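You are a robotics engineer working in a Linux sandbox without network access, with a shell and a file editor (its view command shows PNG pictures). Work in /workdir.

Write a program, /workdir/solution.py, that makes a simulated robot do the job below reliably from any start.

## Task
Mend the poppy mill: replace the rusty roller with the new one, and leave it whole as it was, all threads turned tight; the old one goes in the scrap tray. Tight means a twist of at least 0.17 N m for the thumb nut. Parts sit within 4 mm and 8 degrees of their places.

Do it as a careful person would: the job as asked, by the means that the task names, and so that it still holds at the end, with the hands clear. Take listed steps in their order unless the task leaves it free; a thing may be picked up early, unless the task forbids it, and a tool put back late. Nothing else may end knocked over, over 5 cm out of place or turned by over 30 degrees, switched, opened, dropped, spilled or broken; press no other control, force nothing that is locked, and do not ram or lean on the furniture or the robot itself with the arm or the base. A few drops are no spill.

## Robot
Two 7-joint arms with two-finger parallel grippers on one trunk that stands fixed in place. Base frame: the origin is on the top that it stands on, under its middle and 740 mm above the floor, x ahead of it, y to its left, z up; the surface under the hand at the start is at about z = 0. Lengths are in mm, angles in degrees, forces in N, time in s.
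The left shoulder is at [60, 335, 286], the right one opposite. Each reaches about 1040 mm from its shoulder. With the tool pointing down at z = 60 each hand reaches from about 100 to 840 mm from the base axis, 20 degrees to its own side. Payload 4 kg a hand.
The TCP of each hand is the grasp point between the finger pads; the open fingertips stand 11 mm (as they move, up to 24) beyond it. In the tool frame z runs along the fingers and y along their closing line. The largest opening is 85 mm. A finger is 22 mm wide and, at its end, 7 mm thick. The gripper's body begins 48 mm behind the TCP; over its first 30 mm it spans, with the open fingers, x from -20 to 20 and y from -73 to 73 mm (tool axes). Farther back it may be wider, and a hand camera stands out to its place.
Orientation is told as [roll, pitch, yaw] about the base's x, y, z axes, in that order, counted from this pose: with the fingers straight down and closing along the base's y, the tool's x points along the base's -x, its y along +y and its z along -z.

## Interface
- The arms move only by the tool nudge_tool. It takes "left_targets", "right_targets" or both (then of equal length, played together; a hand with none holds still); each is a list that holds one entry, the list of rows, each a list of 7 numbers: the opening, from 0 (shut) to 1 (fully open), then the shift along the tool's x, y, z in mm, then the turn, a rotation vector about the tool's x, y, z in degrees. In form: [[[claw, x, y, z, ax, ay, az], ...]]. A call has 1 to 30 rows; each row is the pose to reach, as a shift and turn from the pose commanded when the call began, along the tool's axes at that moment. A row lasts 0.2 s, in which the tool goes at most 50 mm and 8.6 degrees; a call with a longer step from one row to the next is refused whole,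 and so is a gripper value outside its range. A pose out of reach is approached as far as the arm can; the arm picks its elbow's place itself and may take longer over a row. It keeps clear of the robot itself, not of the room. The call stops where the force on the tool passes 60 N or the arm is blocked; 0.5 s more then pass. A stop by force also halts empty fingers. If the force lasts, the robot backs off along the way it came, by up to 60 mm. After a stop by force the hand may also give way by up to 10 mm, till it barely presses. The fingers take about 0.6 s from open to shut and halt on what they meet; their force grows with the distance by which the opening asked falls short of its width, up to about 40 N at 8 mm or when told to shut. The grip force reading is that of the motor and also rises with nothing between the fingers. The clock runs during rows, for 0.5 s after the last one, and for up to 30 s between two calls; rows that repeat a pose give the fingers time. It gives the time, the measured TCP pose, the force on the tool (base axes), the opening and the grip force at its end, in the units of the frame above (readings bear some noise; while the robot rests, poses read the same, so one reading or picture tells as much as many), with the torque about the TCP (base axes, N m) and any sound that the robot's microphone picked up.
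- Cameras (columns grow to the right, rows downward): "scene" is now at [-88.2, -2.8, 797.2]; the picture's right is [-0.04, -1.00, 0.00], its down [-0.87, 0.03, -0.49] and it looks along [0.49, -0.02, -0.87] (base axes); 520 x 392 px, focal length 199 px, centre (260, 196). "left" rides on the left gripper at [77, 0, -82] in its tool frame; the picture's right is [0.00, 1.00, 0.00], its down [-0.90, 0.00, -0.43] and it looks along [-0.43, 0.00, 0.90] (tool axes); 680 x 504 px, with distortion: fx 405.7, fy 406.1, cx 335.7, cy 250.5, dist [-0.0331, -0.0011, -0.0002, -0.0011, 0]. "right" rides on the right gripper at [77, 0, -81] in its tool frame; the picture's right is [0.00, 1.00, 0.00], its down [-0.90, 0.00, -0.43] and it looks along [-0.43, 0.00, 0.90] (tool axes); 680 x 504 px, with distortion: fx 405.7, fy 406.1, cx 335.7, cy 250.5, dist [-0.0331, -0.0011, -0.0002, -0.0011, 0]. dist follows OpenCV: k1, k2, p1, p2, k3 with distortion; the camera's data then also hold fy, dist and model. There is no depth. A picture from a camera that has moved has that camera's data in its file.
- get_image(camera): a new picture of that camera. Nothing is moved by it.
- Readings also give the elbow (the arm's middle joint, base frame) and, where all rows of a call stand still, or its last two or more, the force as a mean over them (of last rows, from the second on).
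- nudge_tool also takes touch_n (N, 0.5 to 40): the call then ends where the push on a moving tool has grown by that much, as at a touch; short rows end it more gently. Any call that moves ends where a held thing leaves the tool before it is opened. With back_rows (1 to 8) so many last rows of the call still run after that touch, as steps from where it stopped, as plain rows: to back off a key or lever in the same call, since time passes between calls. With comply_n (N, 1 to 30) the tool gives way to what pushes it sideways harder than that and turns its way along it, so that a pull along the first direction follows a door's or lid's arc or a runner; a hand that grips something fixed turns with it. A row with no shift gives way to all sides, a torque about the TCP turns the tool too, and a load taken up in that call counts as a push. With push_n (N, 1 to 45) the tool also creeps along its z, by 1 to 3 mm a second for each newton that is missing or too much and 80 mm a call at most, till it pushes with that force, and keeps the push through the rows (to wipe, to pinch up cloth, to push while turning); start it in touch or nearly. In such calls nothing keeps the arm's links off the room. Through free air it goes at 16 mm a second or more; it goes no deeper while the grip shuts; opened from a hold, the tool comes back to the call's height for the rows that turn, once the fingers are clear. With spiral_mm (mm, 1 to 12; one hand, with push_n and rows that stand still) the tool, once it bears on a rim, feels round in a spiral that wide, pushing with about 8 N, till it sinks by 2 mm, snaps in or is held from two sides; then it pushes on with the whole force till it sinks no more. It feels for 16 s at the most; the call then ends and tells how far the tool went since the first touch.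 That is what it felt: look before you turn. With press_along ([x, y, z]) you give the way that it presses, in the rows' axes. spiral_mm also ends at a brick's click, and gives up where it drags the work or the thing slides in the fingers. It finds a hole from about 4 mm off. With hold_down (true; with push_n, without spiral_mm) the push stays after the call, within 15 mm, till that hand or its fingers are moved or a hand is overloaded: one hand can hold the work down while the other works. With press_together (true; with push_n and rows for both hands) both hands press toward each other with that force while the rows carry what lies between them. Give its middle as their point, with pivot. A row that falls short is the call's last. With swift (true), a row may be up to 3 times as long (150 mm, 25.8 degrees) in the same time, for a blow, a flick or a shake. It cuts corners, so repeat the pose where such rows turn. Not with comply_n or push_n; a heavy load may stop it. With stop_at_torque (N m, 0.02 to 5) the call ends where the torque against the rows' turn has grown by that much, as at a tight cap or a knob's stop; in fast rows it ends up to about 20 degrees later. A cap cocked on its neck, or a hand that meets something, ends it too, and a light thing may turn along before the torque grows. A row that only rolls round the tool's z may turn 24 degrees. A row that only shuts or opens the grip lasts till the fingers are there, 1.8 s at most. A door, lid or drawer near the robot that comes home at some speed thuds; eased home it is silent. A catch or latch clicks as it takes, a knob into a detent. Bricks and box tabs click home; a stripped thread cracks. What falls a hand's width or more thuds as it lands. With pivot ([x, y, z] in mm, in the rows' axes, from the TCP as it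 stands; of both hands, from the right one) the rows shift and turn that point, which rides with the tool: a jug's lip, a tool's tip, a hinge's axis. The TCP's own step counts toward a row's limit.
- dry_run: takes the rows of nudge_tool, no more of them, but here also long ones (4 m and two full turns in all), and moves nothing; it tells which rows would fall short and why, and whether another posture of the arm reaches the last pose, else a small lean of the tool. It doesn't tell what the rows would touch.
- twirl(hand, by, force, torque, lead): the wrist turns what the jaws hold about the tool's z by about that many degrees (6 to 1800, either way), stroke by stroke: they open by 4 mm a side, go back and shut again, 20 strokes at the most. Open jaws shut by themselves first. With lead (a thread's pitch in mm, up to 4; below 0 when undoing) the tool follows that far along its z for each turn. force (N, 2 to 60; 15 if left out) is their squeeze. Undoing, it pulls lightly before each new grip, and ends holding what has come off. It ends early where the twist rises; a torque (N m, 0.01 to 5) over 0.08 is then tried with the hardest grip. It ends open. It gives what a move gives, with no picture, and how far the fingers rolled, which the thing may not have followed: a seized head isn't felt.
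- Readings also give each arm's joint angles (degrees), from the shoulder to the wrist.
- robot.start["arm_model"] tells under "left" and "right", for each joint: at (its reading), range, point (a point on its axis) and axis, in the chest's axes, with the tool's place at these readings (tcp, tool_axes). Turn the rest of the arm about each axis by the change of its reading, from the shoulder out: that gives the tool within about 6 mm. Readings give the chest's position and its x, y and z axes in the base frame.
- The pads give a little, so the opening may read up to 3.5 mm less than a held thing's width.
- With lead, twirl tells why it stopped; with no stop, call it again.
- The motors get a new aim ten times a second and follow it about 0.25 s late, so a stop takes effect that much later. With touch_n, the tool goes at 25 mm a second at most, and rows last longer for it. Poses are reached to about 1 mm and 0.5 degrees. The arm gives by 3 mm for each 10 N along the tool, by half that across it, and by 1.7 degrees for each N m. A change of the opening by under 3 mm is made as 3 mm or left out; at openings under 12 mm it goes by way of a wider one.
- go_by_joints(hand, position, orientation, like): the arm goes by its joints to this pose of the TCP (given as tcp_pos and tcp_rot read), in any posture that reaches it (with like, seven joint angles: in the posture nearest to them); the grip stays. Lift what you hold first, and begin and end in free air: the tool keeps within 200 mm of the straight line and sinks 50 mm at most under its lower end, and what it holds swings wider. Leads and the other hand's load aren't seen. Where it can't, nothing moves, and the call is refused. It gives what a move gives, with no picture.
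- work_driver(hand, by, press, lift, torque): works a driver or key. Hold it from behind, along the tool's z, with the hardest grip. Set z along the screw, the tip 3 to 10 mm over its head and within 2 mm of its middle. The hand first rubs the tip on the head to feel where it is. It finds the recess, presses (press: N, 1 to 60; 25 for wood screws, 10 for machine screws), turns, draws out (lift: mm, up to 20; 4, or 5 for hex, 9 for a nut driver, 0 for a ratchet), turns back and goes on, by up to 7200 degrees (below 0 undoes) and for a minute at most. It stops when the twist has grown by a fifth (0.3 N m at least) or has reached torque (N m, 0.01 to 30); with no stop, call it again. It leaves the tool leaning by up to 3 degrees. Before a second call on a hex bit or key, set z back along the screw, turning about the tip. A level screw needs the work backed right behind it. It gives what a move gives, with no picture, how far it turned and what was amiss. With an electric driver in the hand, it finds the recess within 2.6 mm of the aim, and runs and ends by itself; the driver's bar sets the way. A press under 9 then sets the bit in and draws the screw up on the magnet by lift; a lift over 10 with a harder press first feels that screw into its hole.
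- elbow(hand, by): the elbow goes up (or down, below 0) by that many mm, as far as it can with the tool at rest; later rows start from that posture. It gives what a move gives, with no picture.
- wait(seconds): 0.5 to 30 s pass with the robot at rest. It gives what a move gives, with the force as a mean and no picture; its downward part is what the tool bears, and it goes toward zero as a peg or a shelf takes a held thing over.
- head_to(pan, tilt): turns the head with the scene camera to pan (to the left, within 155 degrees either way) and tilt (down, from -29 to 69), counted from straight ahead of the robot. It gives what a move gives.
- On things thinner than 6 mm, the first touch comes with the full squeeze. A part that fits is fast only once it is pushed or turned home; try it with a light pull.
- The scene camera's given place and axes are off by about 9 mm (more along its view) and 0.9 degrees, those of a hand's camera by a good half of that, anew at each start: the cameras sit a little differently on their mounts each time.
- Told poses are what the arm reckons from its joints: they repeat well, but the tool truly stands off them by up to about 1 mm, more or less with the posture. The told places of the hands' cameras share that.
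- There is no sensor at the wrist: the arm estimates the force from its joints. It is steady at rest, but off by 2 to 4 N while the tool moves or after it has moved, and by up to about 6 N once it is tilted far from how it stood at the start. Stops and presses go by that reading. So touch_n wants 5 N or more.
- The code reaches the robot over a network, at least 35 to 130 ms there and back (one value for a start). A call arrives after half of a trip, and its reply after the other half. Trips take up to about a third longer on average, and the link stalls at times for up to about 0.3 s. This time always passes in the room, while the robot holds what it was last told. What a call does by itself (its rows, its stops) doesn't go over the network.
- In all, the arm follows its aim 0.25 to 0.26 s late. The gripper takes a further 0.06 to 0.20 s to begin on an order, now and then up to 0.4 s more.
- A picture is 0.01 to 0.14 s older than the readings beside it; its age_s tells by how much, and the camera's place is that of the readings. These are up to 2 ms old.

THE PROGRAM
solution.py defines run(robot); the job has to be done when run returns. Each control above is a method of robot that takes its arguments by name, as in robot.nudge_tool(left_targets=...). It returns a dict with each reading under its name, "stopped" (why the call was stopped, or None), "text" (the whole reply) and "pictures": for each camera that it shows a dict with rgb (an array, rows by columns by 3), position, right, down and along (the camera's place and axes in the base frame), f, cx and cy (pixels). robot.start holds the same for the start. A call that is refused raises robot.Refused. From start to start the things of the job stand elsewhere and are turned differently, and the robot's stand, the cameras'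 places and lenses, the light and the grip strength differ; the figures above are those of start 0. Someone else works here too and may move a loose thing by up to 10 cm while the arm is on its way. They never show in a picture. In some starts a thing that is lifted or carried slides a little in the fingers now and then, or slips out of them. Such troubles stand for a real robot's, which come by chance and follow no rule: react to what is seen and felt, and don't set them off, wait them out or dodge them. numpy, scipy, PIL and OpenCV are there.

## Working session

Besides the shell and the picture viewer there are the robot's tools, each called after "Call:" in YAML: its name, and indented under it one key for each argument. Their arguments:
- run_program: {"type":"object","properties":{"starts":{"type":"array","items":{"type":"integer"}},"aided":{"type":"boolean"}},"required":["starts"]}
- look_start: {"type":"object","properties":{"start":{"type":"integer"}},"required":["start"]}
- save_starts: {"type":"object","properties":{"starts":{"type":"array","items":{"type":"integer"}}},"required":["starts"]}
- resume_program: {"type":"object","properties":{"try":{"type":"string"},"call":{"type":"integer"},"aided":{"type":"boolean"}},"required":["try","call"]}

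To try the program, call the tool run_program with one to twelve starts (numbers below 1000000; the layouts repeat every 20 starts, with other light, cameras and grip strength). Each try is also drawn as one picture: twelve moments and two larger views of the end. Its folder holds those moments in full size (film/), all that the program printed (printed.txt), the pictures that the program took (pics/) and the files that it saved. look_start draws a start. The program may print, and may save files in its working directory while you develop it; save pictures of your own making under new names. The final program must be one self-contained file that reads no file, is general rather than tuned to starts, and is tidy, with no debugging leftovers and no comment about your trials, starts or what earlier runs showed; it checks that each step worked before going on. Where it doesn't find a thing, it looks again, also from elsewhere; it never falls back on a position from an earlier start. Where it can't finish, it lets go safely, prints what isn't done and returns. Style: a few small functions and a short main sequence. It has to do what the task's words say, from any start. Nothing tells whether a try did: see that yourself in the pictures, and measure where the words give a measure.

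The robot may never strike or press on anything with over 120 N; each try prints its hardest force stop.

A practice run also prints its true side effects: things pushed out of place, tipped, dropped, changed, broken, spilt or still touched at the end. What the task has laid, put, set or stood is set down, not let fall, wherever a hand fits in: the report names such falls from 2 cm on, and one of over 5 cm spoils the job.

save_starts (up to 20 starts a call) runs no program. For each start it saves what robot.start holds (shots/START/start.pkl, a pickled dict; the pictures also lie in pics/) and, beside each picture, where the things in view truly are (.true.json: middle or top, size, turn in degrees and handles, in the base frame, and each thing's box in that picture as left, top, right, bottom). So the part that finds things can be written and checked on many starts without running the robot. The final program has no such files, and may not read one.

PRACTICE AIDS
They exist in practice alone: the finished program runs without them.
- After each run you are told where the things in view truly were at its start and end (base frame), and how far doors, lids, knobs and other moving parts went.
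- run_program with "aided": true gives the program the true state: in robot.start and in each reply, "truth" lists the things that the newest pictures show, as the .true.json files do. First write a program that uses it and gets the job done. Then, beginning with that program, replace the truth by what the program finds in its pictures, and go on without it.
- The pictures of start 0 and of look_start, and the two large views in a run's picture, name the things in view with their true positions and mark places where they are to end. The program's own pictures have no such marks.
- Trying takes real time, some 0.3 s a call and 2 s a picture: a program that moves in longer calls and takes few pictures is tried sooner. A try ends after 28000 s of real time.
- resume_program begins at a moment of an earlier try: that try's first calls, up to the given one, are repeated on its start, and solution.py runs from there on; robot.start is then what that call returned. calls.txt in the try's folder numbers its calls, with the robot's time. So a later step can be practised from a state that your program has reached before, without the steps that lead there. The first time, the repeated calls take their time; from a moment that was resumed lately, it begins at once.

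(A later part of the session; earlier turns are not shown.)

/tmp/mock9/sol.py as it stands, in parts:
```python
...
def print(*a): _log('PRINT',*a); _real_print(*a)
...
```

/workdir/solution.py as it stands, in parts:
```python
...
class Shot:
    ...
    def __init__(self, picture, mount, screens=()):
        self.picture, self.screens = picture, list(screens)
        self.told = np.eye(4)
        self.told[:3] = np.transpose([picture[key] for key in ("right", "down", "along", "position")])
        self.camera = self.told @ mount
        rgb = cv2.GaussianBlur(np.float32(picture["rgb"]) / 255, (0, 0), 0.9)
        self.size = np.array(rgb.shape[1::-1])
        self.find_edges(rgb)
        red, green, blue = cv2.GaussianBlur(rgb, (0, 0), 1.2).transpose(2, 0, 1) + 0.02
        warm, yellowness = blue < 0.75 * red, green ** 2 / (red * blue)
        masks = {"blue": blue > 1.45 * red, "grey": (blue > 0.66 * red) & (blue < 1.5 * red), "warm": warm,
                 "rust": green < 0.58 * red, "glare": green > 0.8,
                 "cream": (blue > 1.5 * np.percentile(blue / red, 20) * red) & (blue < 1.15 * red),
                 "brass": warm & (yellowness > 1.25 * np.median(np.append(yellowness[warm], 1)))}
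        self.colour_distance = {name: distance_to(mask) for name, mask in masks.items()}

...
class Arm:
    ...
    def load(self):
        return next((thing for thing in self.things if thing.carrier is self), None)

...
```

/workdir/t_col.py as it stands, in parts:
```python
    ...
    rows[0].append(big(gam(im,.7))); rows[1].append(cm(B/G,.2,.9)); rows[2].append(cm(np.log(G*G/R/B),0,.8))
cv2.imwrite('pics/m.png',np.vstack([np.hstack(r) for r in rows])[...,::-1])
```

Call:
run_program:
  starts: [612,613,614,615,616,617,618,619,620,621,622,623]

```text
start 612: the program ran to its end; ended at 1045 s after 476 calls; force stops 0; side effects: none; picture: runs/019_start612/film.png
truly, at the start (base frame, mm): poppy mill stand middle [275.0, -22.0, 66.0], turned -44.0 degrees; crank roller middle [303.0, -25.0, 64.0], turned -44.0 degrees; roller middle [350.0, 319.0, 31.0], turned 110.0 degrees; bearing bridge middle [275.0, -22.0, 94.0], turned -44.0 degrees; poppy hopper middle [275.0, -22.0, 141.0], turned -44.0 degrees; thumb nut middle [245.0, 6.0, 114.0], turned -44.0 degrees; thumb nut middle [304.0, -51.0, 114.0], turned -44.0 degrees; rusty roller middle [263.0, -35.0, 76.0], turned -44.0 degrees; scrap tray top [310.0, -215.0, 18.0], turned -90.0 degrees; poppy mill leaflet middle [585.0, 50.0, 133.0], turned -90.0 degrees; poppy mill board middle [310.0, 50.0, 17.0], turned -90.0 degrees; scrap tray middle [310.0, -215.0, 25.0], turned -90.0 degrees
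truly, at the end (base frame, mm): poppy mill stand middle [274.0, -24.0, 66.0], turned -44.0 degrees; crank roller middle [303.0, -27.0, 64.0], turned -44.0 degrees; roller middle [262.0, -37.0, 76.0], turned -44.0 degrees; bearing bridge middle [275.0, -24.0, 94.0], turned -44.0 degrees; poppy hopper middle [274.0, -25.0, 140.0], turned -44.0 degrees; thumb nut middle [245.0, 5.0, 114.0], turned -29.0 degrees; thumb nut middle [304.0, -53.0, 114.0], turned -179.0 degrees; rusty roller middle [315.0, -215.0, 35.0], turned -90.0 degrees; scrap tray top [310.0, -215.0, 18.0], turned -90.0 degrees
On the way to park the thumb nut: it slipped out of the fingers
The mill is mended, and the rusty roller is in the scrap tray.

start 613: the program ran to its end; ended at 1043 s after 456 calls; force stops 0; side effects: none; picture: runs/019_start613/film.png
truly, at the start (base frame, mm): poppy mill stand middle [252.0, 135.0, 66.0], turned -65.0 degrees; crank roller middle [278.0, 122.0, 64.0], turned -65.0 degrees; roller middle [386.0, 361.0, 31.0], turned -113.0 degrees; bearing bridge middle [252.0, 135.0, 94.0], turned -65.0 degrees; poppy hopper middle [252.0, 135.0, 141.0], turned -65.0 degrees; thumb nut middle [269.0, 98.0, 114.0], turned -65.0 degrees; rusty roller middle [236.0, 127.0, 76.0], turned -65.0 degrees; scrap tray top [315.0, -128.0, 18.0], turned -91.0 degrees; scrap tray middle [315.0, -128.0, 25.0], turned -91.0 degrees; poppy mill board middle [321.0, 137.0, 17.0], turned -91.0 degrees; poppy mill leaflet middle [623.0, 92.0, 133.0], turned -86.0 degrees
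truly, at the end (base frame, mm): poppy mill stand middle [252.0, 134.0, 66.0], turned -66.0 degrees; crank roller middle [277.0, 121.0, 64.0], turned -66.0 degrees; roller middle [237.0, 126.0, 76.0], turned -66.0 degrees; bearing bridge middle [251.0, 135.0, 94.0], turned -65.0 degrees; poppy hopper middle [252.0, 135.0, 140.0], turned -66.0 degrees; thumb nut middle [235.0, 172.0, 114.0], turned -54.0 degrees; rusty roller middle [312.0, -128.0, 35.0], turned -92.0 degrees; scrap tray top [315.0, -128.0, 18.0], turned -91.0 degrees
On the way to install the bridge: the bridge is not where it was
The mill is mended, and the rusty roller is in the scrap tray.

start 614: the program ran to its end; ended at 925 s after 423 calls; force stops 0; side effects: none; picture: runs/019_start614/film.png
truly, at the start (base frame, mm): poppy mill stand middle [365.0, -59.0, 66.0], turned -59.0 degrees; crank roller middle [392.0, -69.0, 64.0], turned -59.0 degrees; roller middle [337.0, 202.0, 33.0], turned -93.0 degrees; bearing bridge middle [365.0, -59.0, 94.0], turned -59.0 degrees; poppy hopper middle [365.0, -59.0, 141.0], turned -59.0 degrees; thumb nut middle [344.0, -24.0, 114.0], turned -59.0 degrees; thumb nut middle [386.0, -94.0, 114.0], turned -59.0 degrees; rusty roller middle [350.0, -68.0, 76.0], turned -59.0 degrees; scrap tray top [310.0, -297.0, 18.0], turned -93.0 degrees; poppy mill leaflet middle [635.0, -50.0, 133.0], turned -90.0 degrees; poppy mill board middle [324.0, -32.0, 17.0], turned -93.0 degrees; scrap tray middle [310.0, -297.0, 25.0], turned -93.0 degrees
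truly, at the end (base frame, mm): poppy mill stand middle [364.0, -58.0, 66.0], turned -58.0 degrees; crank roller middle [391.0, -68.0, 64.0], turned -58.0 degrees; roller middle [349.0, -67.0, 76.0], turned -58.0 degrees; bearing bridge middle [365.0, -58.0, 94.0], turned -58.0 degrees; poppy hopper middle [365.0, -58.0, 140.0], turned -58.0 degrees; thumb nut middle [343.0, -23.0, 114.0], turned -47.0 degrees; rusty roller middle [315.0, -297.0, 35.0], turned -93.0 degrees; scrap tray top [310.0, -297.0, 18.0], turned -93.0 degrees; scrap tray middle [310.0, -297.0, 25.0], turned -93.0 degrees
The mill is mended, and the rusty roller is in the scrap tray.

start 615: the program ran to its end; ended at 975 s after 462 calls; force stops 0; side effects: none; picture: runs/019_start615/film.png
truly, at the start (base frame, mm): poppy mill stand middle [267.0, 42.0, 66.0], turned -107.0 degrees; crank roller middle [277.0, 16.0, 64.0], turned -107.0 degrees; roller middle [371.0, 332.0, 31.0], turned -72.0 degrees; bearing bridge middle [267.0, 42.0, 94.0], turned -107.0 degrees; poppy hopper middle [267.0, 42.0, 141.0], turned -107.0 degrees; thumb nut middle [279.0, 82.0, 114.0], turned -107.0 degrees; thumb nut middle [255.0, 3.0, 114.0], turned -107.0 degrees; rusty roller middle [250.0, 48.0, 76.0], turned -107.0 degrees; scrap tray top [310.0, -215.0, 18.0], turned -90.0 degrees; poppy mill leaflet middle [585.0, 50.0, 133.0], turned -90.0 degrees; scrap tray middle [310.0, -215.0, 25.0], turned -90.0 degrees; poppy mill board middle [310.0, 50.0, 17.0], turned -90.0 degrees
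truly, at the end (base frame, mm): poppy mill stand middle [268.0, 42.0, 66.0], turned -107.0 degrees; crank roller middle [279.0, 15.0, 64.0], turned -107.0 degrees; roller middle [252.0, 47.0, 76.0], turned -107.0 degrees; bearing bridge middle [269.0, 43.0, 94.0], turned -108.0 degrees; poppy hopper middle [269.0, 42.0, 140.0], turned -108.0 degrees; thumb nut middle [256.0, 3.0, 114.0], turned -96.0 degrees; rusty roller middle [315.0, -214.0, 35.0], turned -90.0 degrees; scrap tray top [310.0, -215.0, 18.0], turned -90.0 degrees
On the way to install the thumb nut: the thumb nut is not where it was
The mill is mended, and the rusty roller is in the scrap tray.

start 616: the program ran to its end; ended at 1588 s after 675 calls; force stops 0; side effects: none; picture: runs/019_start616/film.png
truly, at the start (base frame, mm): poppy mill stand middle [266.0, -103.0, 66.0], turned -109.0 degrees; crank roller middle [276.0, -131.0, 64.0], turned -109.0 degrees; roller middle [370.0, 189.0, 31.0], turned -103.0 degrees; bearing bridge middle [266.0, -103.0, 94.0], turned -109.0 degrees; poppy hopper middle [266.0, -103.0, 141.0], turned -109.0 degrees; thumb nut middle [253.0, -142.0, 114.0], turned -109.0 degrees; rusty roller middle [249.0, -98.0, 76.0], turned -109.0 degrees; scrap tray top [330.0, -326.0, 18.0], turned -88.0 degrees; poppy mill leaflet middle [634.0, -57.0, 133.0], turned -89.0 degrees; scrap tray middle [330.0, -326.0, 25.0], turned -88.0 degrees; poppy mill board middle [321.0, -61.0, 17.0], turned -88.0 degrees
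truly, at the end (base frame, mm): poppy mill stand middle [266.0, -105.0, 66.0], turned -109.0 degrees; crank roller middle [276.0, -132.0, 64.0], turned -109.0 degrees; roller middle [250.0, -99.0, 76.0], turned -109.0 degrees; bearing bridge middle [267.0, -105.0, 94.0], turned -109.0 degrees; poppy hopper middle [267.0, -106.0, 140.0], turned -110.0 degrees; thumb nut middle [253.0, -144.0, 114.0], turned -119.0 degrees; rusty roller middle [325.0, -327.0, 35.0], turned -89.0 degrees; scrap tray top [330.0, -327.0, 18.0], turned -88.0 degrees; scrap tray middle [330.0, -327.0, 25.0], turned -88.0 degrees
On the way to install the new roller: the right arm fell short
On the way to install the hopper: it does not sit in its place
On the way to install the hopper: it does not sit in its place
On the way to install the hopper: it does not sit in its place
On the way to install the hopper: the hopper is not where it was
On the way to install the hopper: it slipped out of the fingers
The mill is mended, and the rusty roller is in the scrap tray.

start 617: the program ran to its end; ended at 933 s after 439 calls; force stops 0; side effects: none; picture: runs/019_start617/film.png
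truly, at the start (base frame, mm): poppy mill stand middle [329.0, -165.0, 66.0], turned -59.0 degrees; crank roller middle [356.0, -175.0, 64.0], turned -59.0 degrees; roller middle [421.0, 155.0, 31.0], turned -78.0 degrees; bearing bridge middle [329.0, -165.0, 94.0], turned -59.0 degrees; poppy hopper middle [329.0, -165.0, 141.0], turned -59.0 degrees; thumb nut middle [308.0, -130.0, 114.0], turned -59.0 degrees; thumb nut middle [350.0, -200.0, 114.0], turned -59.0 degrees; rusty roller middle [314.0, -174.0, 76.0], turned -59.0 degrees; scrap tray top [343.0, -356.0, 18.0], turned -90.0 degrees; poppy mill leaflet middle [635.0, -100.0, 133.0], turned -90.0 degrees; poppy mill board middle [341.0, -91.0, 17.0], turned -90.0 degrees; scrap tray middle [343.0, -356.0, 25.0], turned -90.0 degrees
truly, at the end (base frame, mm): poppy mill stand middle [329.0, -167.0, 66.0], turned -59.0 degrees; crank roller middle [356.0, -177.0, 64.0], turned -59.0 degrees; roller middle [315.0, -176.0, 76.0], turned -59.0 degrees; bearing bridge middle [330.0, -166.0, 94.0], turned -59.0 degrees; poppy hopper middle [330.0, -165.0, 140.0], turned -59.0 degrees; thumb nut middle [308.0, -131.0, 114.0], turned -69.0 degrees; thumb nut middle [350.0, -202.0, 114.0], turned -48.0 degrees; rusty roller middle [340.0, -356.0, 35.0], turned -90.0 degrees; scrap tray top [343.0, -356.0, 18.0], turned -90.0 degrees; scrap tray middle [343.0, -356.0, 25.0], turned -90.0 degrees
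The mill is mended, and the rusty roller is in the scrap tray.

start 618: the program ran to its end; ended at 932 s after 431 calls; force stops 0; side effects: none; picture: runs/019_start618/film.png
truly, at the start (base frame, mm): poppy mill stand middle [338.0, -148.0, 66.0], turned -63.0 degrees; crank roller middle [364.0, -160.0, 64.0], turned -63.0 degrees; roller middle [322.0, 220.0, 31.0], turned -180.0 degrees; bearing bridge middle [338.0, -148.0, 94.0], turned -63.0 degrees; poppy hopper middle [338.0, -148.0, 141.0], turned -63.0 degrees; thumb nut middle [319.0, -111.0, 114.0], turned -63.0 degrees; rusty roller middle [322.0, -156.0, 76.0], turned -63.0 degrees; scrap tray top [287.0, -339.0, 18.0], turned -90.0 degrees; poppy mill leaflet middle [577.0, -102.0, 133.0], turned -90.0 degrees; scrap tray middle [287.0, -339.0, 25.0], turned -90.0 degrees; poppy mill board middle [288.0, -74.0, 17.0], turned -90.0 degrees
truly, at the end (base frame, mm): poppy mill stand middle [336.0, -149.0, 66.0], turned -63.0 degrees; crank roller middle [362.0, -161.0, 64.0], turned -63.0 degrees; roller middle [320.0, -157.0, 76.0], turned 117.0 degrees; bearing bridge middle [336.0, -148.0, 94.0], turned -63.0 degrees; poppy hopper middle [337.0, -148.0, 140.0], turned -63.0 degrees; thumb nut middle [318.0, -112.0, 114.0], turned -79.0 degrees; thumb nut middle [355.0, -185.0, 114.0], turned -79.0 degrees; rusty roller middle [282.0, -340.0, 35.0], turned -90.0 degrees; scrap tray top [287.0, -340.0, 18.0], turned -90.0 degrees; scrap tray middle [287.0, -340.0, 25.0], turned -90.0 degrees
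The mill is mended, and the rusty roller is in the scrap tray.

start 619: the program ran to its end; ended at 994 s after 433 calls; force stops 0; side effects: none; picture: runs/019_start619/film.png
truly, at the start (base frame, mm): poppy mill stand middle [398.0, 48.0, 66.0], turned -54.0 degrees; crank roller middle [426.0, 41.0, 64.0], turned -54.0 degrees; roller middle [382.0, 233.0, 31.0], turned 79.0 degrees; bearing bridge middle [398.0, 48.0, 94.0], turned -54.0 degrees; poppy hopper middle [398.0, 48.0, 141.0], turned -54.0 degrees; thumb nut middle [374.0, 82.0, 114.0], turned -54.0 degrees; thumb nut middle [422.0, 15.0, 114.0], turned -54.0 degrees; rusty roller middle [384.0, 38.0, 76.0], turned -54.0 degrees; scrap tray top [349.0, -261.0, 18.0], turned -88.0 degrees; poppy mill leaflet middle [635.0, -3.0, 133.0], turned -89.0 degrees; scrap tray middle [349.0, -261.0, 25.0], turned -88.0 degrees; poppy mill board middle [339.0, 4.0, 17.0], turned -88.0 degrees
truly, at the end (base frame, mm): poppy mill stand middle [398.0, 48.0, 66.0], turned -54.0 degrees; crank roller middle [426.0, 40.0, 64.0], turned -54.0 degrees; roller middle [383.0, 37.0, 76.0], turned 126.0 degrees; bearing bridge middle [398.0, 47.0, 94.0], turned -54.0 degrees; poppy hopper middle [398.0, 48.0, 140.0], turned -55.0 degrees; thumb nut middle [374.0, 82.0, 114.0], turned -53.0 degrees; thumb nut middle [422.0, 15.0, 114.0], turned -69.0 degrees; rusty roller middle [346.0, -261.0, 35.0], turned -88.0 degrees; scrap tray top [349.0, -261.0, 18.0], turned -88.0 degrees; scrap tray middle [349.0, -261.0, 25.0], turned -88.0 degrees
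The mill is mended, and the rusty roller is in the scrap tray.

start 620: the program ran to its end; ended at 1038 s after 472 calls; force stops 0; side effects: none; picture: runs/019_start620/film.png
truly, at the start (base frame, mm): poppy mill stand middle [306.0, 30.0, 66.0], turned -111.0 degrees; crank roller middle [315.0, 3.0, 64.0], turned -111.0 degrees; roller middle [374.0, 234.0, 31.0], turned -101.0 degrees; bearing bridge middle [306.0, 30.0, 94.0], turned -111.0 degrees; poppy hopper middle [306.0, 30.0, 141.0], turned -111.0 degrees; thumb nut middle [321.0, 69.0, 114.0], turned -111.0 degrees; thumb nut middle [292.0, -8.0, 114.0], turned -111.0 degrees; rusty roller middle [290.0, 36.0, 76.0], turned -111.0 degrees; scrap tray top [303.0, -277.0, 18.0], turned -90.0 degrees; poppy mill leaflet middle [585.0, -50.0, 133.0], turned -90.0 degrees; poppy mill board middle [301.0, -12.0, 17.0], turned -90.0 degrees; scrap tray middle [303.0, -277.0, 25.0], turned -90.0 degrees
truly, at the end (base frame, mm): poppy mill stand middle [306.0, 29.0, 66.0], turned -111.0 degrees; crank roller middle [315.0, 2.0, 64.0], turned -111.0 degrees; roller middle [290.0, 35.0, 76.0], turned -111.0 degrees; bearing bridge middle [307.0, 30.0, 94.0], turned -111.0 degrees; poppy hopper middle [306.0, 31.0, 140.0], turned -111.0 degrees; thumb nut middle [291.0, -9.0, 114.0], turned -138.0 degrees; rusty roller middle [298.0, -278.0, 35.0], turned -90.0 degrees; scrap tray top [303.0, -277.0, 18.0], turned -90.0 degrees; scrap tray middle [303.0, -277.0, 25.0], turned -90.0 degrees
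On the way to install the hopper: the right arm fell short
The mill is mended, and the rusty roller is in the scrap tray.

start 621: the program ran to its end; ended at 1018 s after 470 calls; force stops 0; side effects: none; picture: runs/019_start621/film.png
truly, at the start (base frame, mm): poppy mill stand middle [337.0, -49.0, 66.0], turned -61.0 degrees; crank roller middle [364.0, -60.0, 64.0], turned -61.0 degrees; roller middle [343.0, 277.0, 31.0], turned -52.0 degrees; bearing bridge middle [337.0, -49.0, 94.0], turned -61.0 degrees; poppy hopper middle [337.0, -49.0, 141.0], turned -61.0 degrees; thumb nut middle [317.0, -13.0, 114.0], turned -61.0 degrees; thumb nut middle [357.0, -84.0, 114.0], turned -61.0 degrees; rusty roller middle [322.0, -57.0, 76.0], turned -61.0 degrees; scrap tray top [322.0, -303.0, 18.0], turned -90.0 degrees; poppy mill leaflet middle [609.0, 97.0, 133.0], turned -91.0 degrees; scrap tray middle [322.0, -303.0, 25.0], turned -90.0 degrees; poppy mill board middle [320.0, -38.0, 17.0], turned -90.0 degrees
truly, at the end (base frame, mm): poppy mill stand middle [337.0, -50.0, 66.0], turned -61.0 degrees; crank roller middle [363.0, -61.0, 64.0], turned -61.0 degrees; roller middle [321.0, -59.0, 76.0], turned 119.0 degrees; bearing bridge middle [337.0, -49.0, 94.0], turned -60.0 degrees; poppy hopper middle [336.0, -49.0, 140.0], turned -60.0 degrees; thumb nut middle [317.0, -14.0, 114.0], turned -50.0 degrees; rusty roller middle [319.0, -303.0, 35.0], turned -89.0 degrees; scrap tray top [323.0, -303.0, 18.0], turned -90.0 degrees; scrap tray middle [323.0, -303.0, 25.0], turned -90.0 degrees
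On the way to install the new roller: it does not go into its seat
The mill is mended, and the rusty roller is in the scrap tray.

start 622: the program ran to its end; ended at 958 s after 443 calls; force stops 0; side effects: none; picture: runs/019_start622/film.png
truly, at the start (base frame, mm): poppy mill stand middle [281.0, -37.0, 66.0], turned -57.0 degrees; crank roller middle [308.0, -46.0, 64.0], turned -57.0 degrees; roller middle [309.0, 189.0, 31.0], turned 95.0 degrees; bearing bridge middle [281.0, -37.0, 94.0], turned -57.0 degrees; poppy hopper middle [281.0, -37.0, 141.0], turned -57.0 degrees; thumb nut middle [259.0, -3.0, 114.0], turned -57.0 degrees; rusty roller middle [266.0, -47.0, 76.0], turned -57.0 degrees; scrap tray top [337.0, -330.0, 18.0], turned -90.0 degrees; scrap tray middle [337.0, -330.0, 25.0], turned -90.0 degrees; poppy mill leaflet middle [621.0, -86.0, 133.0], turned -90.0 degrees; poppy mill board middle [339.0, -65.0, 17.0], turned -90.0 degrees
truly, at the end (base frame, mm): poppy mill stand middle [280.0, -37.0, 66.0], turned -57.0 degrees; crank roller middle [308.0, -46.0, 64.0], turned -57.0 degrees; roller middle [266.0, -46.0, 76.0], turned 123.0 degrees; bearing bridge middle [281.0, -37.0, 94.0], turned -57.0 degrees; poppy hopper middle [280.0, -38.0, 140.0], turned -57.0 degrees; thumb nut middle [258.0, -3.0, 114.0], turned -53.0 degrees; thumb nut middle [303.0, -71.0, 114.0], turned -81.0 degrees; rusty roller middle [342.0, -330.0, 35.0], turned -91.0 degrees; scrap tray top [337.0, -329.0, 18.0], turned -90.0 degrees; scrap tray middle [337.0, -329.0, 25.0], turned -90.0 degrees
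On the way to install the hopper: the hopper is not where it was
The mill is mended, and the rusty roller is in the scrap tray.

start 623: the program ran to its end; ended at 937 s after 441 calls; force stops 0; side effects: none; picture: runs/019_start623/film.png
truly, at the start (base frame, mm): poppy mill stand middle [335.0, -67.0, 66.0], turned -69.0 degrees; crank roller middle [360.0, -81.0, 64.0], turned -69.0 degrees; roller middle [394.0, 252.0, 31.0], turned -107.0 degrees; bearing bridge middle [335.0, -67.0, 94.0], turned -69.0 degrees; poppy hopper middle [335.0, -67.0, 141.0], turned -69.0 degrees; thumb nut middle [321.0, -28.0, 114.0], turned -69.0 degrees; thumb nut middle [350.0, -105.0, 114.0], turned -69.0 degrees; rusty roller middle [319.0, -73.0, 76.0], turned -69.0 degrees; scrap tray top [330.0, -279.0, 18.0], turned -91.0 degrees; scrap tray middle [330.0, -279.0, 25.0], turned -91.0 degrees; poppy mill leaflet middle [635.0, 0.0, 133.0], turned -90.0 degrees; poppy mill board middle [334.0, -14.0, 17.0], turned -91.0 degrees
truly, at the end (base frame, mm): poppy mill stand middle [335.0, -68.0, 66.0], turned -70.0 degrees; crank roller middle [360.0, -83.0, 64.0], turned -70.0 degrees; roller middle [318.0, -75.0, 76.0], turned -70.0 degrees; bearing bridge middle [336.0, -68.0, 94.0], turned -70.0 degrees; poppy hopper middle [336.0, -69.0, 140.0], turned -70.0 degrees; thumb nut middle [321.0, -29.0, 114.0], turned -67.0 degrees; rusty roller middle [327.0, -279.0, 35.0], turned -91.0 degrees; scrap tray top [330.0, -279.0, 18.0], turned -91.0 degrees; scrap tray middle [330.0, -279.0, 25.0], turned -91.0 degrees
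The mill is mended, and the rusty roller is in the scrap tray.
```

```bash
cd /workdir; cat > pv.py <<'E'
# plain-run viewer: python3 pv.py 019/616 list FROM | show n n n
import sys,glob,json,cv2,numpy as np
d='runs/'+sys.argv[1].replace('/','_start')+'/pics/'
if sys.argv[2]=='list':
    for f in sorted(glob.glob(d+'*t.json')):
        n=int(f[len(d):].split('_')[0])
        if n<int(sys.argv[3]): continue
        j=json.load(open(f)); r,dn,a,p=(np.array(j[k]) for k in ('right','down','along','position'))
        z=-.43*dn+.9*a; x=-.9*dn-.43*a; t=p-77*x+81.5*z
        print(n,f[len(d):].split('_')[1][0],'%.0f %.0f %.0f y%.0f;'%(*t,np.degrees(np.arctan2(-x[1],-x[0]))),end=' ')
else:
    ims=[]
    for n in sys.argv[3:]:
        im=cv2.resize(cv2.imread(glob.glob(d+'%03d_*.png'%int(n))[0]),(476,353)); cv2.putText(im,n,(5,25),0,.8,(0,0,255),2); ims.append(im)
    ims+=[ims[0]*0]*(-len(ims)%4)
    cv2.imwrite('pics/m.png',np.vstack([np.hstack(ims[i:i+4]) for i in range(0,len(ims),4)]))
E
python3 pv.py 019/616 list 230; echo; python3 pv.py 019/620 list 400; echo;  python3 pv.py 019/621 list 235 | cut -c1-600
```

```text
233 r 265 -108 166 y-108; 234 r 266 -108 166 y-108; 237 r 267 -106 116 y-109; 252 r 432 41 98 y-88; 255 r 287 -85 282 y-132; 260 r 237 -97 158 y161; 261 r 237 -97 159 y161; 265 r 245 -98 111 y161; 275 r 329 -330 148 y-178; 281 r 328 -328 118 y-178; 286 r 371 186 116 y168; 291 r 368 187 64 y167; 299 r 245 -99 165 y161; 300 r 245 -99 165 y161; 313 r 234 -93 158 y-19; 314 r 234 -93 158 y-19; 317 r 245 -99 110 y-20; 324 r 245 -97 165 y-19; 325 r 245 -97 165 y-19; 330 r 237 -96 160 y-19; 331 r 237 -97 159 y-19; 338 r 432 41 97 y-88; 343 r 433 41 48 y-88; 352 r 268 -107 169 y-109; 353 r 268 -107 170 y-109; 360 r 266 -107 165 y-109; 361 r 266 -107 165 y-109; 367 r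 426 -100 91 y-149; 370 r 426 -100 42 y-149; 376 r 281 -68 194 y-139; 377 r 281 -69 194 y-139; 382 r 280 -69 190 y-139; 383 r 280 -69 189 y-139; 388 r 280 -69 139 y-139; 424 r 278 -67 186 y175; 425 r 278 -67 186 y175; 429 r 409 -160 92 y-149; 432 r 408 -160 42 y-149; 438 r 253 -145 195 y-139; 439 r 253 -145 195 y-139; 446 r 253 -146 190 y-139; 447 r 253 -146 190 y-139; 452 r 254 -146 140 y-139; 487 r 254 -143 186 y-135; 488 r 254 -143 186 y-135; 493 r 441 -298 148 y-88; 497 r 441 -298 98 y-88; 503 r 267 -108 237 y-109; 504 r 267 -108 237 y-109; 513 r 275 -103 246 y-109; 514 r 275 -104 246 y-109; 520 l 268 -109 224 y71; 521 l 269 -109 224 y71; 524 l 269 -105 174 y72; 530 l 269 -107 235 y71; 531 l 269 -107 234 y71; 537 l 266 -106 223 y71; 538 l 266 -106 222 y72; 546 r 266 -106 226 y-109; 547 r 266 -106 226 y-109; 550 r 266 -109 176 y-109; 557 r 266 -109 236 y-109; 558 r 266 -109 236 y-109; 564 r 262 -113 226 y-109; 565 r 262 -113 226 y-109; 569 r 264 -109 226 y71; 570 r 264 -109 226 y71; 573 r 268 -104 176 y71; 578 r 268 -106 237 y71; 579 r 268 -106 236 y71; 588 r 267 -98 231 y73; 589 r 267 -98 231 y73; 592 r 287 -86 281 y-132; 594 r 285 -83 281 y-132; 597 r 228 -25 256 y-132; 599 r 302 -184 257 y-132; 604 l 205 -209 280 y105; 607 l 357 14 182 y122; 611 l 222 -70 183 y122; 617 r 374 -161 281 y-151; 620 r 142 -5 195 y-117; 624 r 252 -140 195 y-117; 627 r 201 79 281 y-109; 630 r 200 27 270 y-123; 632 r 335 -60 270 y-123; 635 r 359 79 281 y-126; 637 r 270 32 272 y-130; 639 r 392 -71 271 y-130; 642 r 506 -162 280 y-159; 646 r 412 -144 184 y-163; 650 r 459 -296 184 y-163; 655 r 402 -224 104 y-47; 660 r 424 -246 64 y-48; 671 r 472 -96 281 y-150; 674 r 383 70 184 y-137; 678 r 491 -47 184 y-137; 684 r 417 -2 104 y-118; 687 r 404 -28 64 y-118; 703 r 452 84 281 y-133; 706 r 395 136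 184 y-134; 710 r 511 27 185 y-134; 714 r 433 61 148 y121; 718 r 432 60 98 y122; 725 r 265 -111 237 y-110; 726 r 265 -111 237 y-110; 731 r 266 -108 232 y-109; 732 r 266 -108 232 y-109; 
400 r 305 -138 90 y-149; 405 r 306 -140 41 y-149; 413 r 294 -9 194 y-140; 414 r 294 -9 194 y-140; 421 r 294 -8 188 y-140; 422 r 294 -8 188 y-140; 427 r 294 -8 137 y-140; 463 r 291 -10 187 y173; 464 r 291 -10 186 y173; 470 r 414 -249 147 y-90; 475 r 414 -249 97 y-90; 484 r 306 30 235 y-111; 485 r 306 30 235 y-111; 500 l 310 31 230 y68; 501 l 310 31 230 y68; 506 l 306 30 180 y68; 511 l 307 29 235 y69; 512 l 307 30 235 y69; 518 l 304 33 231 y69; 519 l 304 33 231 y69; 
239 r 264 145 98 y-90; 242 r 360 -29 282 y-134; 247 r 311 -67 158 y-150; 248 r 311 -67 159 y-150; 251 r 318 -61 111 y-150; 262 r 321 -304 147 y-179; 268 r 322 -304 116 y-180; 275 l 344 276 114 y-142; 280 l 341 276 64 y-142; 291 l 319 -61 162 y30; 292 l 319 -61 162 y30; 308 l 435 144 116 y90; 315 r 434 139 115 y-90; 320 r 435 139 65 y-90; 330 r 318 -61 163 y-150; 331 r 318 -61 164 y-150; 339 r 316 -63 159 y-152; 340 r 316 -63 159 y-152; 346 r 265 144 97 y-90; 350 r 264 145 48 y-90; 359 r 339 -49 170 y-61; 360 r 338 -49 170 y-61; 366 r 339 -50 163 y-61; 367 r 339 -50 163 y-61; 372 r 434 73 92 y-
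```

```bash
cd /workdir && python3 pv.py 019/616 show 497 503 513 520 524 530 537 546 557 564 588 731
```

```text
(no output)
```

View /workdir/pics/m.png

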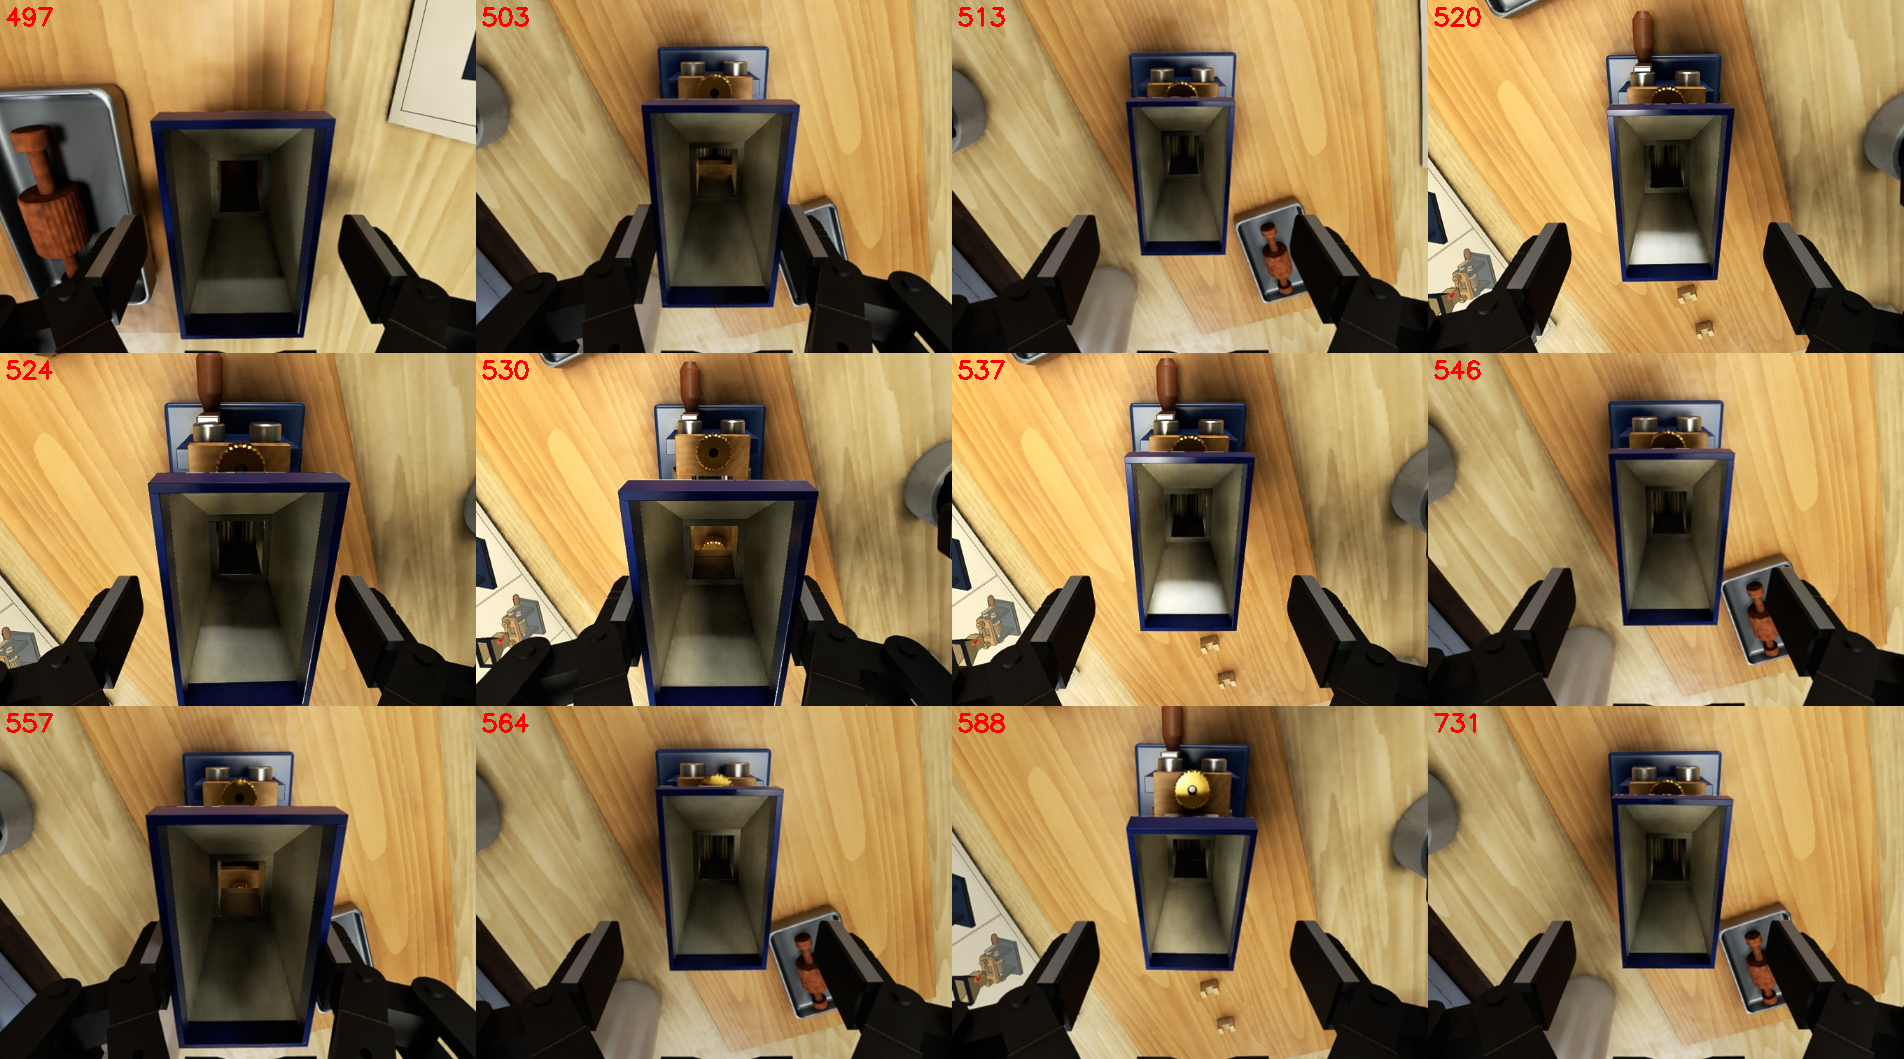

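```bash
cd /workdir && cat svlib.py; python3 - <<'E'
import cv2,glob,numpy as np
ims=[]
for s,n in (('616',291),('616',299),('616',313),('620',484),('621',280),('621',291),('621',330),('620',500)):
    im=cv2.resize(cv2.imread(glob.glob('/workdir/runs/019_start%s/pics/%03d_*.png'%(s,n))[0]),(476,353)); cv2.putText(im,'%s %d'%(s,n),(5,25),0,.8,(0,0,255),2); ims.append(im)
cv2.imwrite('/workdir/pics/m.png',np.vstack([np.hstack(ims[i:i+4]) for i in range(0,len(ims),4)]))
E
cat runs/019_start621/pics/291_left.json; sed -n 268,285p runs/019_start621/calls.txt | tr '\n' ';'; echo; sed -n 276,292p runs/019_start616/calls.txt | tr '\n' ';'
```

```text
exec(open('/workdir/sv.py').read().split("if __name__")[0])
import re
def checks(runglob,name,kind='CHECK'):
    for f in sorted(glob.glob(f'/workdir/runs/{runglob}/log.txt')):
        st=''
        for l in open(f):
            if l.startswith('=='): st=l.split()[1]
            m=re.search(kind+' '+name+r' s(\d+)',l)
            if m: yield f.split('/')[-2],int(m[1]),st,l
class _P: pass
def sought(p):
    H=[(nm,T) for nm,T,h,l,c in p['things'] if h]; parts=[]
    for nm,T in H[1:]:
        q=_P(); q.shape=SH[nm]; q.place=inv(H[0][1])@T; parts.append(q)
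    return SH[H[0][0]].carrying(parts),H[0][1]
{"position": [241.1, -105.8, 229.2], "right": [-0.501, 0.8654, -0.0019], "down": [0.7046, 0.4092, 0.5797], "along": [0.5025, 0.289, -0.8148], "f": 405.7, "cx": 335.7, "cy": 250.5, "fy": 406.1, "dist": [-0.0331, -0.0011, -0.0002, -0.0011, 0], "model": "radial", "age_s": 0.045}268 556.1 s nudge_tool;269 559.9 s go_by_joints;270 563.6 s go_by_joints;271 566.7 s go_by_joints;272 568.0 s nudge_tool;273 568.1 s get_image;274 569.4 s nudge_tool;275 570.4 s nudge_tool;276 571.3 s nudge_tool;277 573.5 s nudge_tool;278 573.5 s get_image;279 574.8 s nudge_tool;280 575.7 s nudge_tool;281 576.7 s nudge_tool;282 578.2 s nudge_tool;283 580.3 s nudge_tool;284 581.9 s nudge_tool;285 586.0 s go_by_joints;
276 552.4 s get_image;277 553.6 s nudge_tool;278 554.5 s nudge_tool;279 555.5 s nudge_tool;280 557.5 s nudge_tool;281 559.7 s nudge_tool;282 560.7 s nudge_tool;283 560.7 s get_image;284 561.0 s get_image;285 562.3 s nudge_tool;286 566.5 s nudge_tool;287 567.5 s nudge_tool;288 568.6 s nudge_tool;289 568.7 s get_image;290 569.2 s get_image;291 571.6 s nudge_tool;292 572.7 s nudge_tool;
```

View /workdir/pics/m.png

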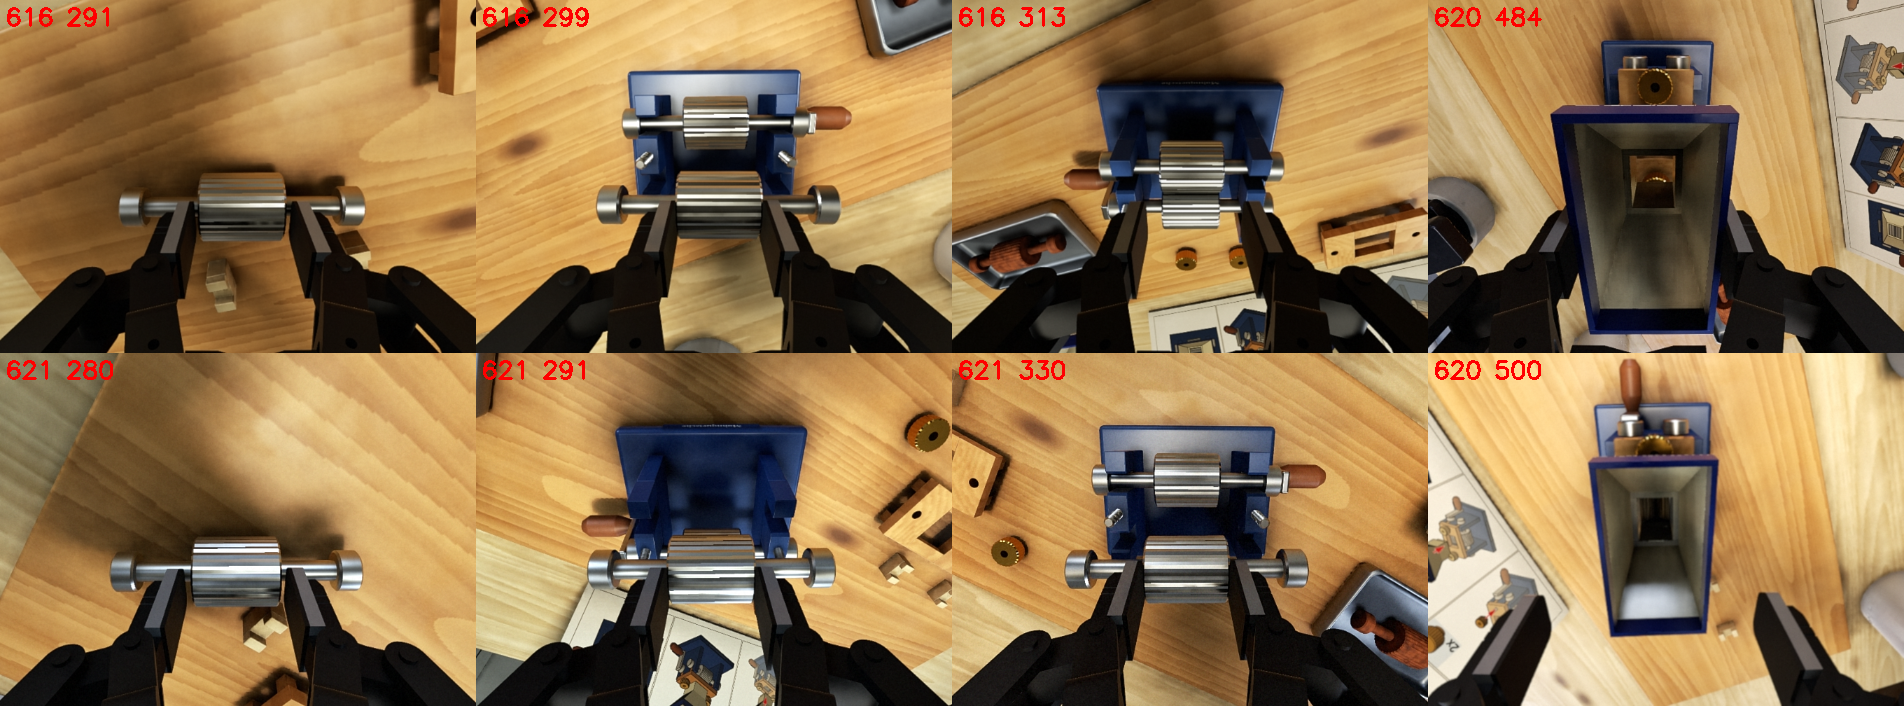

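```bash
cd /workdir && for f in $(grep -l "\]ps >" runs/01[3-8]_start*/log.txt); do s=$(echo $f | sed 's/runs.//; s/_start/\//; s/.log.txt//'); echo "-- $s"; python3 lv.py $s '\]ps >' 1 2 -a | sed 's/the \w* tool went since the first touch//' | cut -c1-110; done | head -90; grep -h "== install" runs/01[3-8]_start*/log.txt | wc -l
```

```text
-- 013/219
#375 r c0.0 z35t > 422.1 14.7 142.2 y-144 o24.1 F -1 -1 -1 TOUCH
#376 r c0.0 z0ps > 421.7 12.7 136.9 y-144 o24.1 F 3 -2 7 : [-0.4, -1.4, -1.2]
#377 r c0.4 z0 > 421.7 12.7 136.9 y-144 o38.1 F 0 1 0 
#378 r c0.4 z-50 > 418.7 12.9 183.5 y-144 o38.1 F 0 1 -2 
#464 r c0.0 z35t > 398.9 47.0 189.1 y-56 o57.7 F 0 1 -1 TOUCH
#465 r c0.0 z0ps > 401.7 45.4 180.5 y-55 o57.7 F -1 2 0 : [2.6, -1.3, -8.5] it sank and bears again, or is hel
#466 r c1.0 z0 > 401.6 45.5 180.4 y-55 o85.1 F 0 2 -1 
#467 r c1.0 z-50 > 401.4 45.1 230.7 y-55 o85.1 F -1 2 -2 
-- 013/323
#461 r c0.0 z35t > 333.2 -66.3 194.6 y-69 o58.0 F -1 -1 2 TOUCH
#462 r c0.0 z0ps > 333.3 -68.5 185.6 y-70 o58.0 F 0 0 2 : [-0.1, -2.3, -8.9] it sank and bears again, or is he
#463 r c1.0 z0 > 333.2 -68.5 185.5 y-70 o84.8 F 0 0 1 
#464 r c1.0 z-50 > 333.5 -68.1 235.8 y-70 o84.8 F -1 0 1 
-- 013/325
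#441 r c0.0 z35t > 377.3 22.7 188.4 y-84 o57.6 F 0 0 0 TOUCH
#442 r c0.0 z0ps > 378.1 23.3 180.1 y-84 o57.6 F -2 0 8 : [0.8, 0.5, -0.1]
#443 r c1.0 z0 > 378.0 23.1 180.1 y-84 o85.2 F 0 1 -1 
#444 r c1.0 z-50 > 378.6 22.4 225.5 y-84 o85.2 F 1 0 0 
-- 013/333
#368 r c0.0 z35t > 269.0 98.4 142.6 y-125 o24.4 F 2 1 0 TOUCH
#369 r c0.0 z0ps > 269.3 97.9 137.2 y-125 o24.1 F 2 1 8 : [0.1, 0.0, -1.0]
#370 r c0.4 z0 > 269.3 98.0 137.1 y-125 o38.0 F 0 1 1 
#371 r c0.4 z-50 > 268.3 96.1 183.7 y-125 o38.0 F -2 0 -1 
-- 013/334
#258 r c0.0 z34t > 345.8 -72.1 127.0 y0,10,-149 o39.9 F -2 0 -3 TOUCH
#259 r c0.0 z0ps > 344.0 -72.1 106.2 y-0,11,-148 o39.9 F -1 0 1 : [-1.8, 0.0, -0.2] it sank and bears again, o
#260 r c0.5 z0 > 344.3 -72.0 105.9 y0,11,-148 o45.9 F 0 0 2 
#261 r c0.5 z-49 > 344.1 -72.1 156.6 y-0,11,-148 o46.5 F -2 -1 1 
-- 013/336
#426 r c0.0 z35t > 266.3 -104.3 189.4 y-109 o58.0 F -1 0 0 TOUCH
#427 r c0.0 z0ps > 265.0 -104.3 180.4 y-109 o58.0 F 0 1 0 : [-1.4, 0.0, -8.8] it sank and bears again, or is h
#428 r c1.0 z0 > 265.0 -104.3 180.3 y-109 o84.8 F -1 1 0 
#429 r c1.0 z-50 > 264.8 -104.6 230.8 y-109 o84.8 F -2 0 -1 
-- 013/338
#396 r c0.0 z35t > 355.9 -183.6 143.7 y-153 o25.2 F 0 0 1 TOUCH
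#397 r c0.0 z0ps > 356.2 -184.5 138.2 y-153 o24.8 F 0 0 1 : [0.4, -0.9, -5.4] it sank and bears again, or is h
#398 r c0.4 z0 > 356.2 -184.5 138.2 y-153 o38.5 F -2 -1 0 
#399 r c0.4 z-50 > 355.8 -184.4 188.4 y-153 o38.5 F -1 0 -1 
-- 014/405
#260 l c0.0 z36t > 377.9 24.3 193.6 y96 o58.0 F 0 2 1 TOUCH
#261 l c0.0 z0ps > 377.6 28.2 185.6 y96 o58.0 F -3 0 5 : [-0.4, 3.9, 0.2]
#262 l c1.0 z0 > 377.5 28.1 185.7 y96 o84.8 F -2 0 0 
#263 l c1.0 z-50 > 377.3 29.4 233.0 y96 o84.8 F 0 2 -1 
-- 015/426
#607 r c0.0 z35t > 248.5 -59.8 128.3 y0,10,162 o40.0 F -1 0 -4 TOUCH
#608 r c0.0 z0ps > 247.3 -60.1 108.0 y0,10,162 o40.0 F 1 0 -3 : [-1.6, -0.2, -3.3] it sank and bears again, or
#609 r c0.5 z0 > 247.4 -59.9 107.9 y0,10,162 o46.1 F 1 1 0 
#610 r c0.5 z-50 > 238.4 -57.0 157.2 y0,10,162 o46.4 F 0 0 0 
-- 017/513
#264 l c0.0 z35t > 230.8 125.1 120.8 y0,10,-155 o40.1 F -2 0 0 TOUCH
#265 l c0.0 z0ps > 230.3 126.0 107.9 y-1,10,-156 o40.1 F -4 -3 6 : [-1.0, 1.8, -0.7]
#266 l c0.5 z0 > 230.3 126.3 108.1 y-1,10,-157 o46.2 F 1 0 3 
#267 l c0.5 z-50 > 223.2 123.5 155.3 y-1,11,-156 o46.2 F -1 0 1 
-- 017/515
#282 l c0.0 z35t > 245.8 48.7 111.6 y0,10,163 o40.0 F -1 -1 -4 TOUCH
#283 l c0.0 z0ps > 245.9 49.8 107.9 y0,11,163 o40.0 F -1 -1 5 : [0.1, 1.9, -0.8]
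#284 l c0.5 z0 > 246.0 49.5 107.8 y0,11,163 o46.0 F 0 -1 1 
#285 l c0.5 z-50 > 237.2 53.3 153.9 y-0,10,162 o46.4 F 0 -1 -1 
#393 r c0.0 z35t > 256.4 1.6 143.6 y-107 o24.9 F 1 0 2 TOUCH
#394 r c0.0 z0ps > 257.1 2.4 138.3 y-107 o24.9 F -2 0 2 : [0.8, 1.0, -5.2] it sank and bears again, or is held
#395 r c0.4 z0 > 257.2 2.4 138.4 y-107 o37.6 F -1 0 1 
#396 r c0.4 z-50 > 257.1 2.7 188.3 y-107 o37.6 F -2 1 -1 
-- 017/517
#401 r c0.0 z35t > 352.2 -201.3 141.9 y-179 o24.8 F 0 1 2 TOUCH
#402 r c0.0 z0ps > 351.4 -201.5 137.2 y-179 o24.8 F 0 2 2 : [0.0, -0.1, -0.5] it sank and bears again, or is h
#403 r c0.4 z0 > 351.5 -201.5 137.2 y-179 o38.4 F 0 2 2 
#404 r c0.4 z-50 > 351.2 -202.0 187.0 y-179 o38.4 F 0 -1 0 
-- 017/521
#444 r c0.0 z35t > 336.1 -49.0 188.6 y-61 o57.7 F -1 2 2 TOUCH
#445 r c0.0 z0ps > 336.1 -51.1 179.9 y-61 o57.7 F -1 0 1 : [-0.2, -2.0, -8.9] it sank and bears again, or is h
#446 r c1.0 z0 > 336.1 -51.1 179.8 y-61 o84.7 F -1 0 0 
#447 r c1.0 z-50 > 336.4 -50.8 229.9 y-61 o84.7 F -2 1 1 
-- 017/522
#430 r c0.0 z35t > 280.9 -41.4 189.8 y-56 o57.7 F -1 -2 2 TOUCH
#431 r c0.0 z0ps > 281.5 -42.1 180.9 y-57 o57.7 F 0 -2 3 : [0.3, -0.8, -8.9] it sank and bears again, or is he
#432 r c1.0 z0 > 281.4 -42.2 180.8 y-57 o84.7 F 0 -2 2 
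#433 r c1.0 z-50 > 281.7 -41.9 230.9 y-57 o84.7 F 0 -1 -2 
-- 018/600
#424 r c0.0 z35t > 305.7 28.9 188.9 y-111 o57.6 F -2 0 2 TOUCH
#425 r c0.0 z0ps > 305.5 28.0 180.3 y-110 o57.6 F -1 0 3 : [-0.6, -1.0, -8.7] it sank and bears again, or is h
#426 r c1.0 z0 > 305.5 28.0 180.2 y-110 o84.7 F -1 0 2 
#427 r c1.0 z-50 > 304.9 28.2 230.3 y-110 o84.7 F -1 1 0 
-- 018/602
#367 r c0.0 z35t > 304.9 -71.7 142.4 y-146 o24.0 F -1 -2 0 TOUCH
#368 r c0.0 z0ps > 302.7 -75.0 137.1 y-0,2,-146 o24.0 F -1 -1 10 : [-1.6, -2.8, -1.1]
#369 r c0.4 z0 > 302.7 -75.0 137.1 y-0,2,-146 o38.0 F -2 -2 0 
#370 r c0.4 z-50 > 299.6 -77.9 181.7 y-146 o38.0 F -1 -2 0 
-- 018/603
#288 l c0.0 z34t > 315.3 -74.1 111.5 y-0,10,-159 o40.0 F -1 0 -3 TOUCH
171
```

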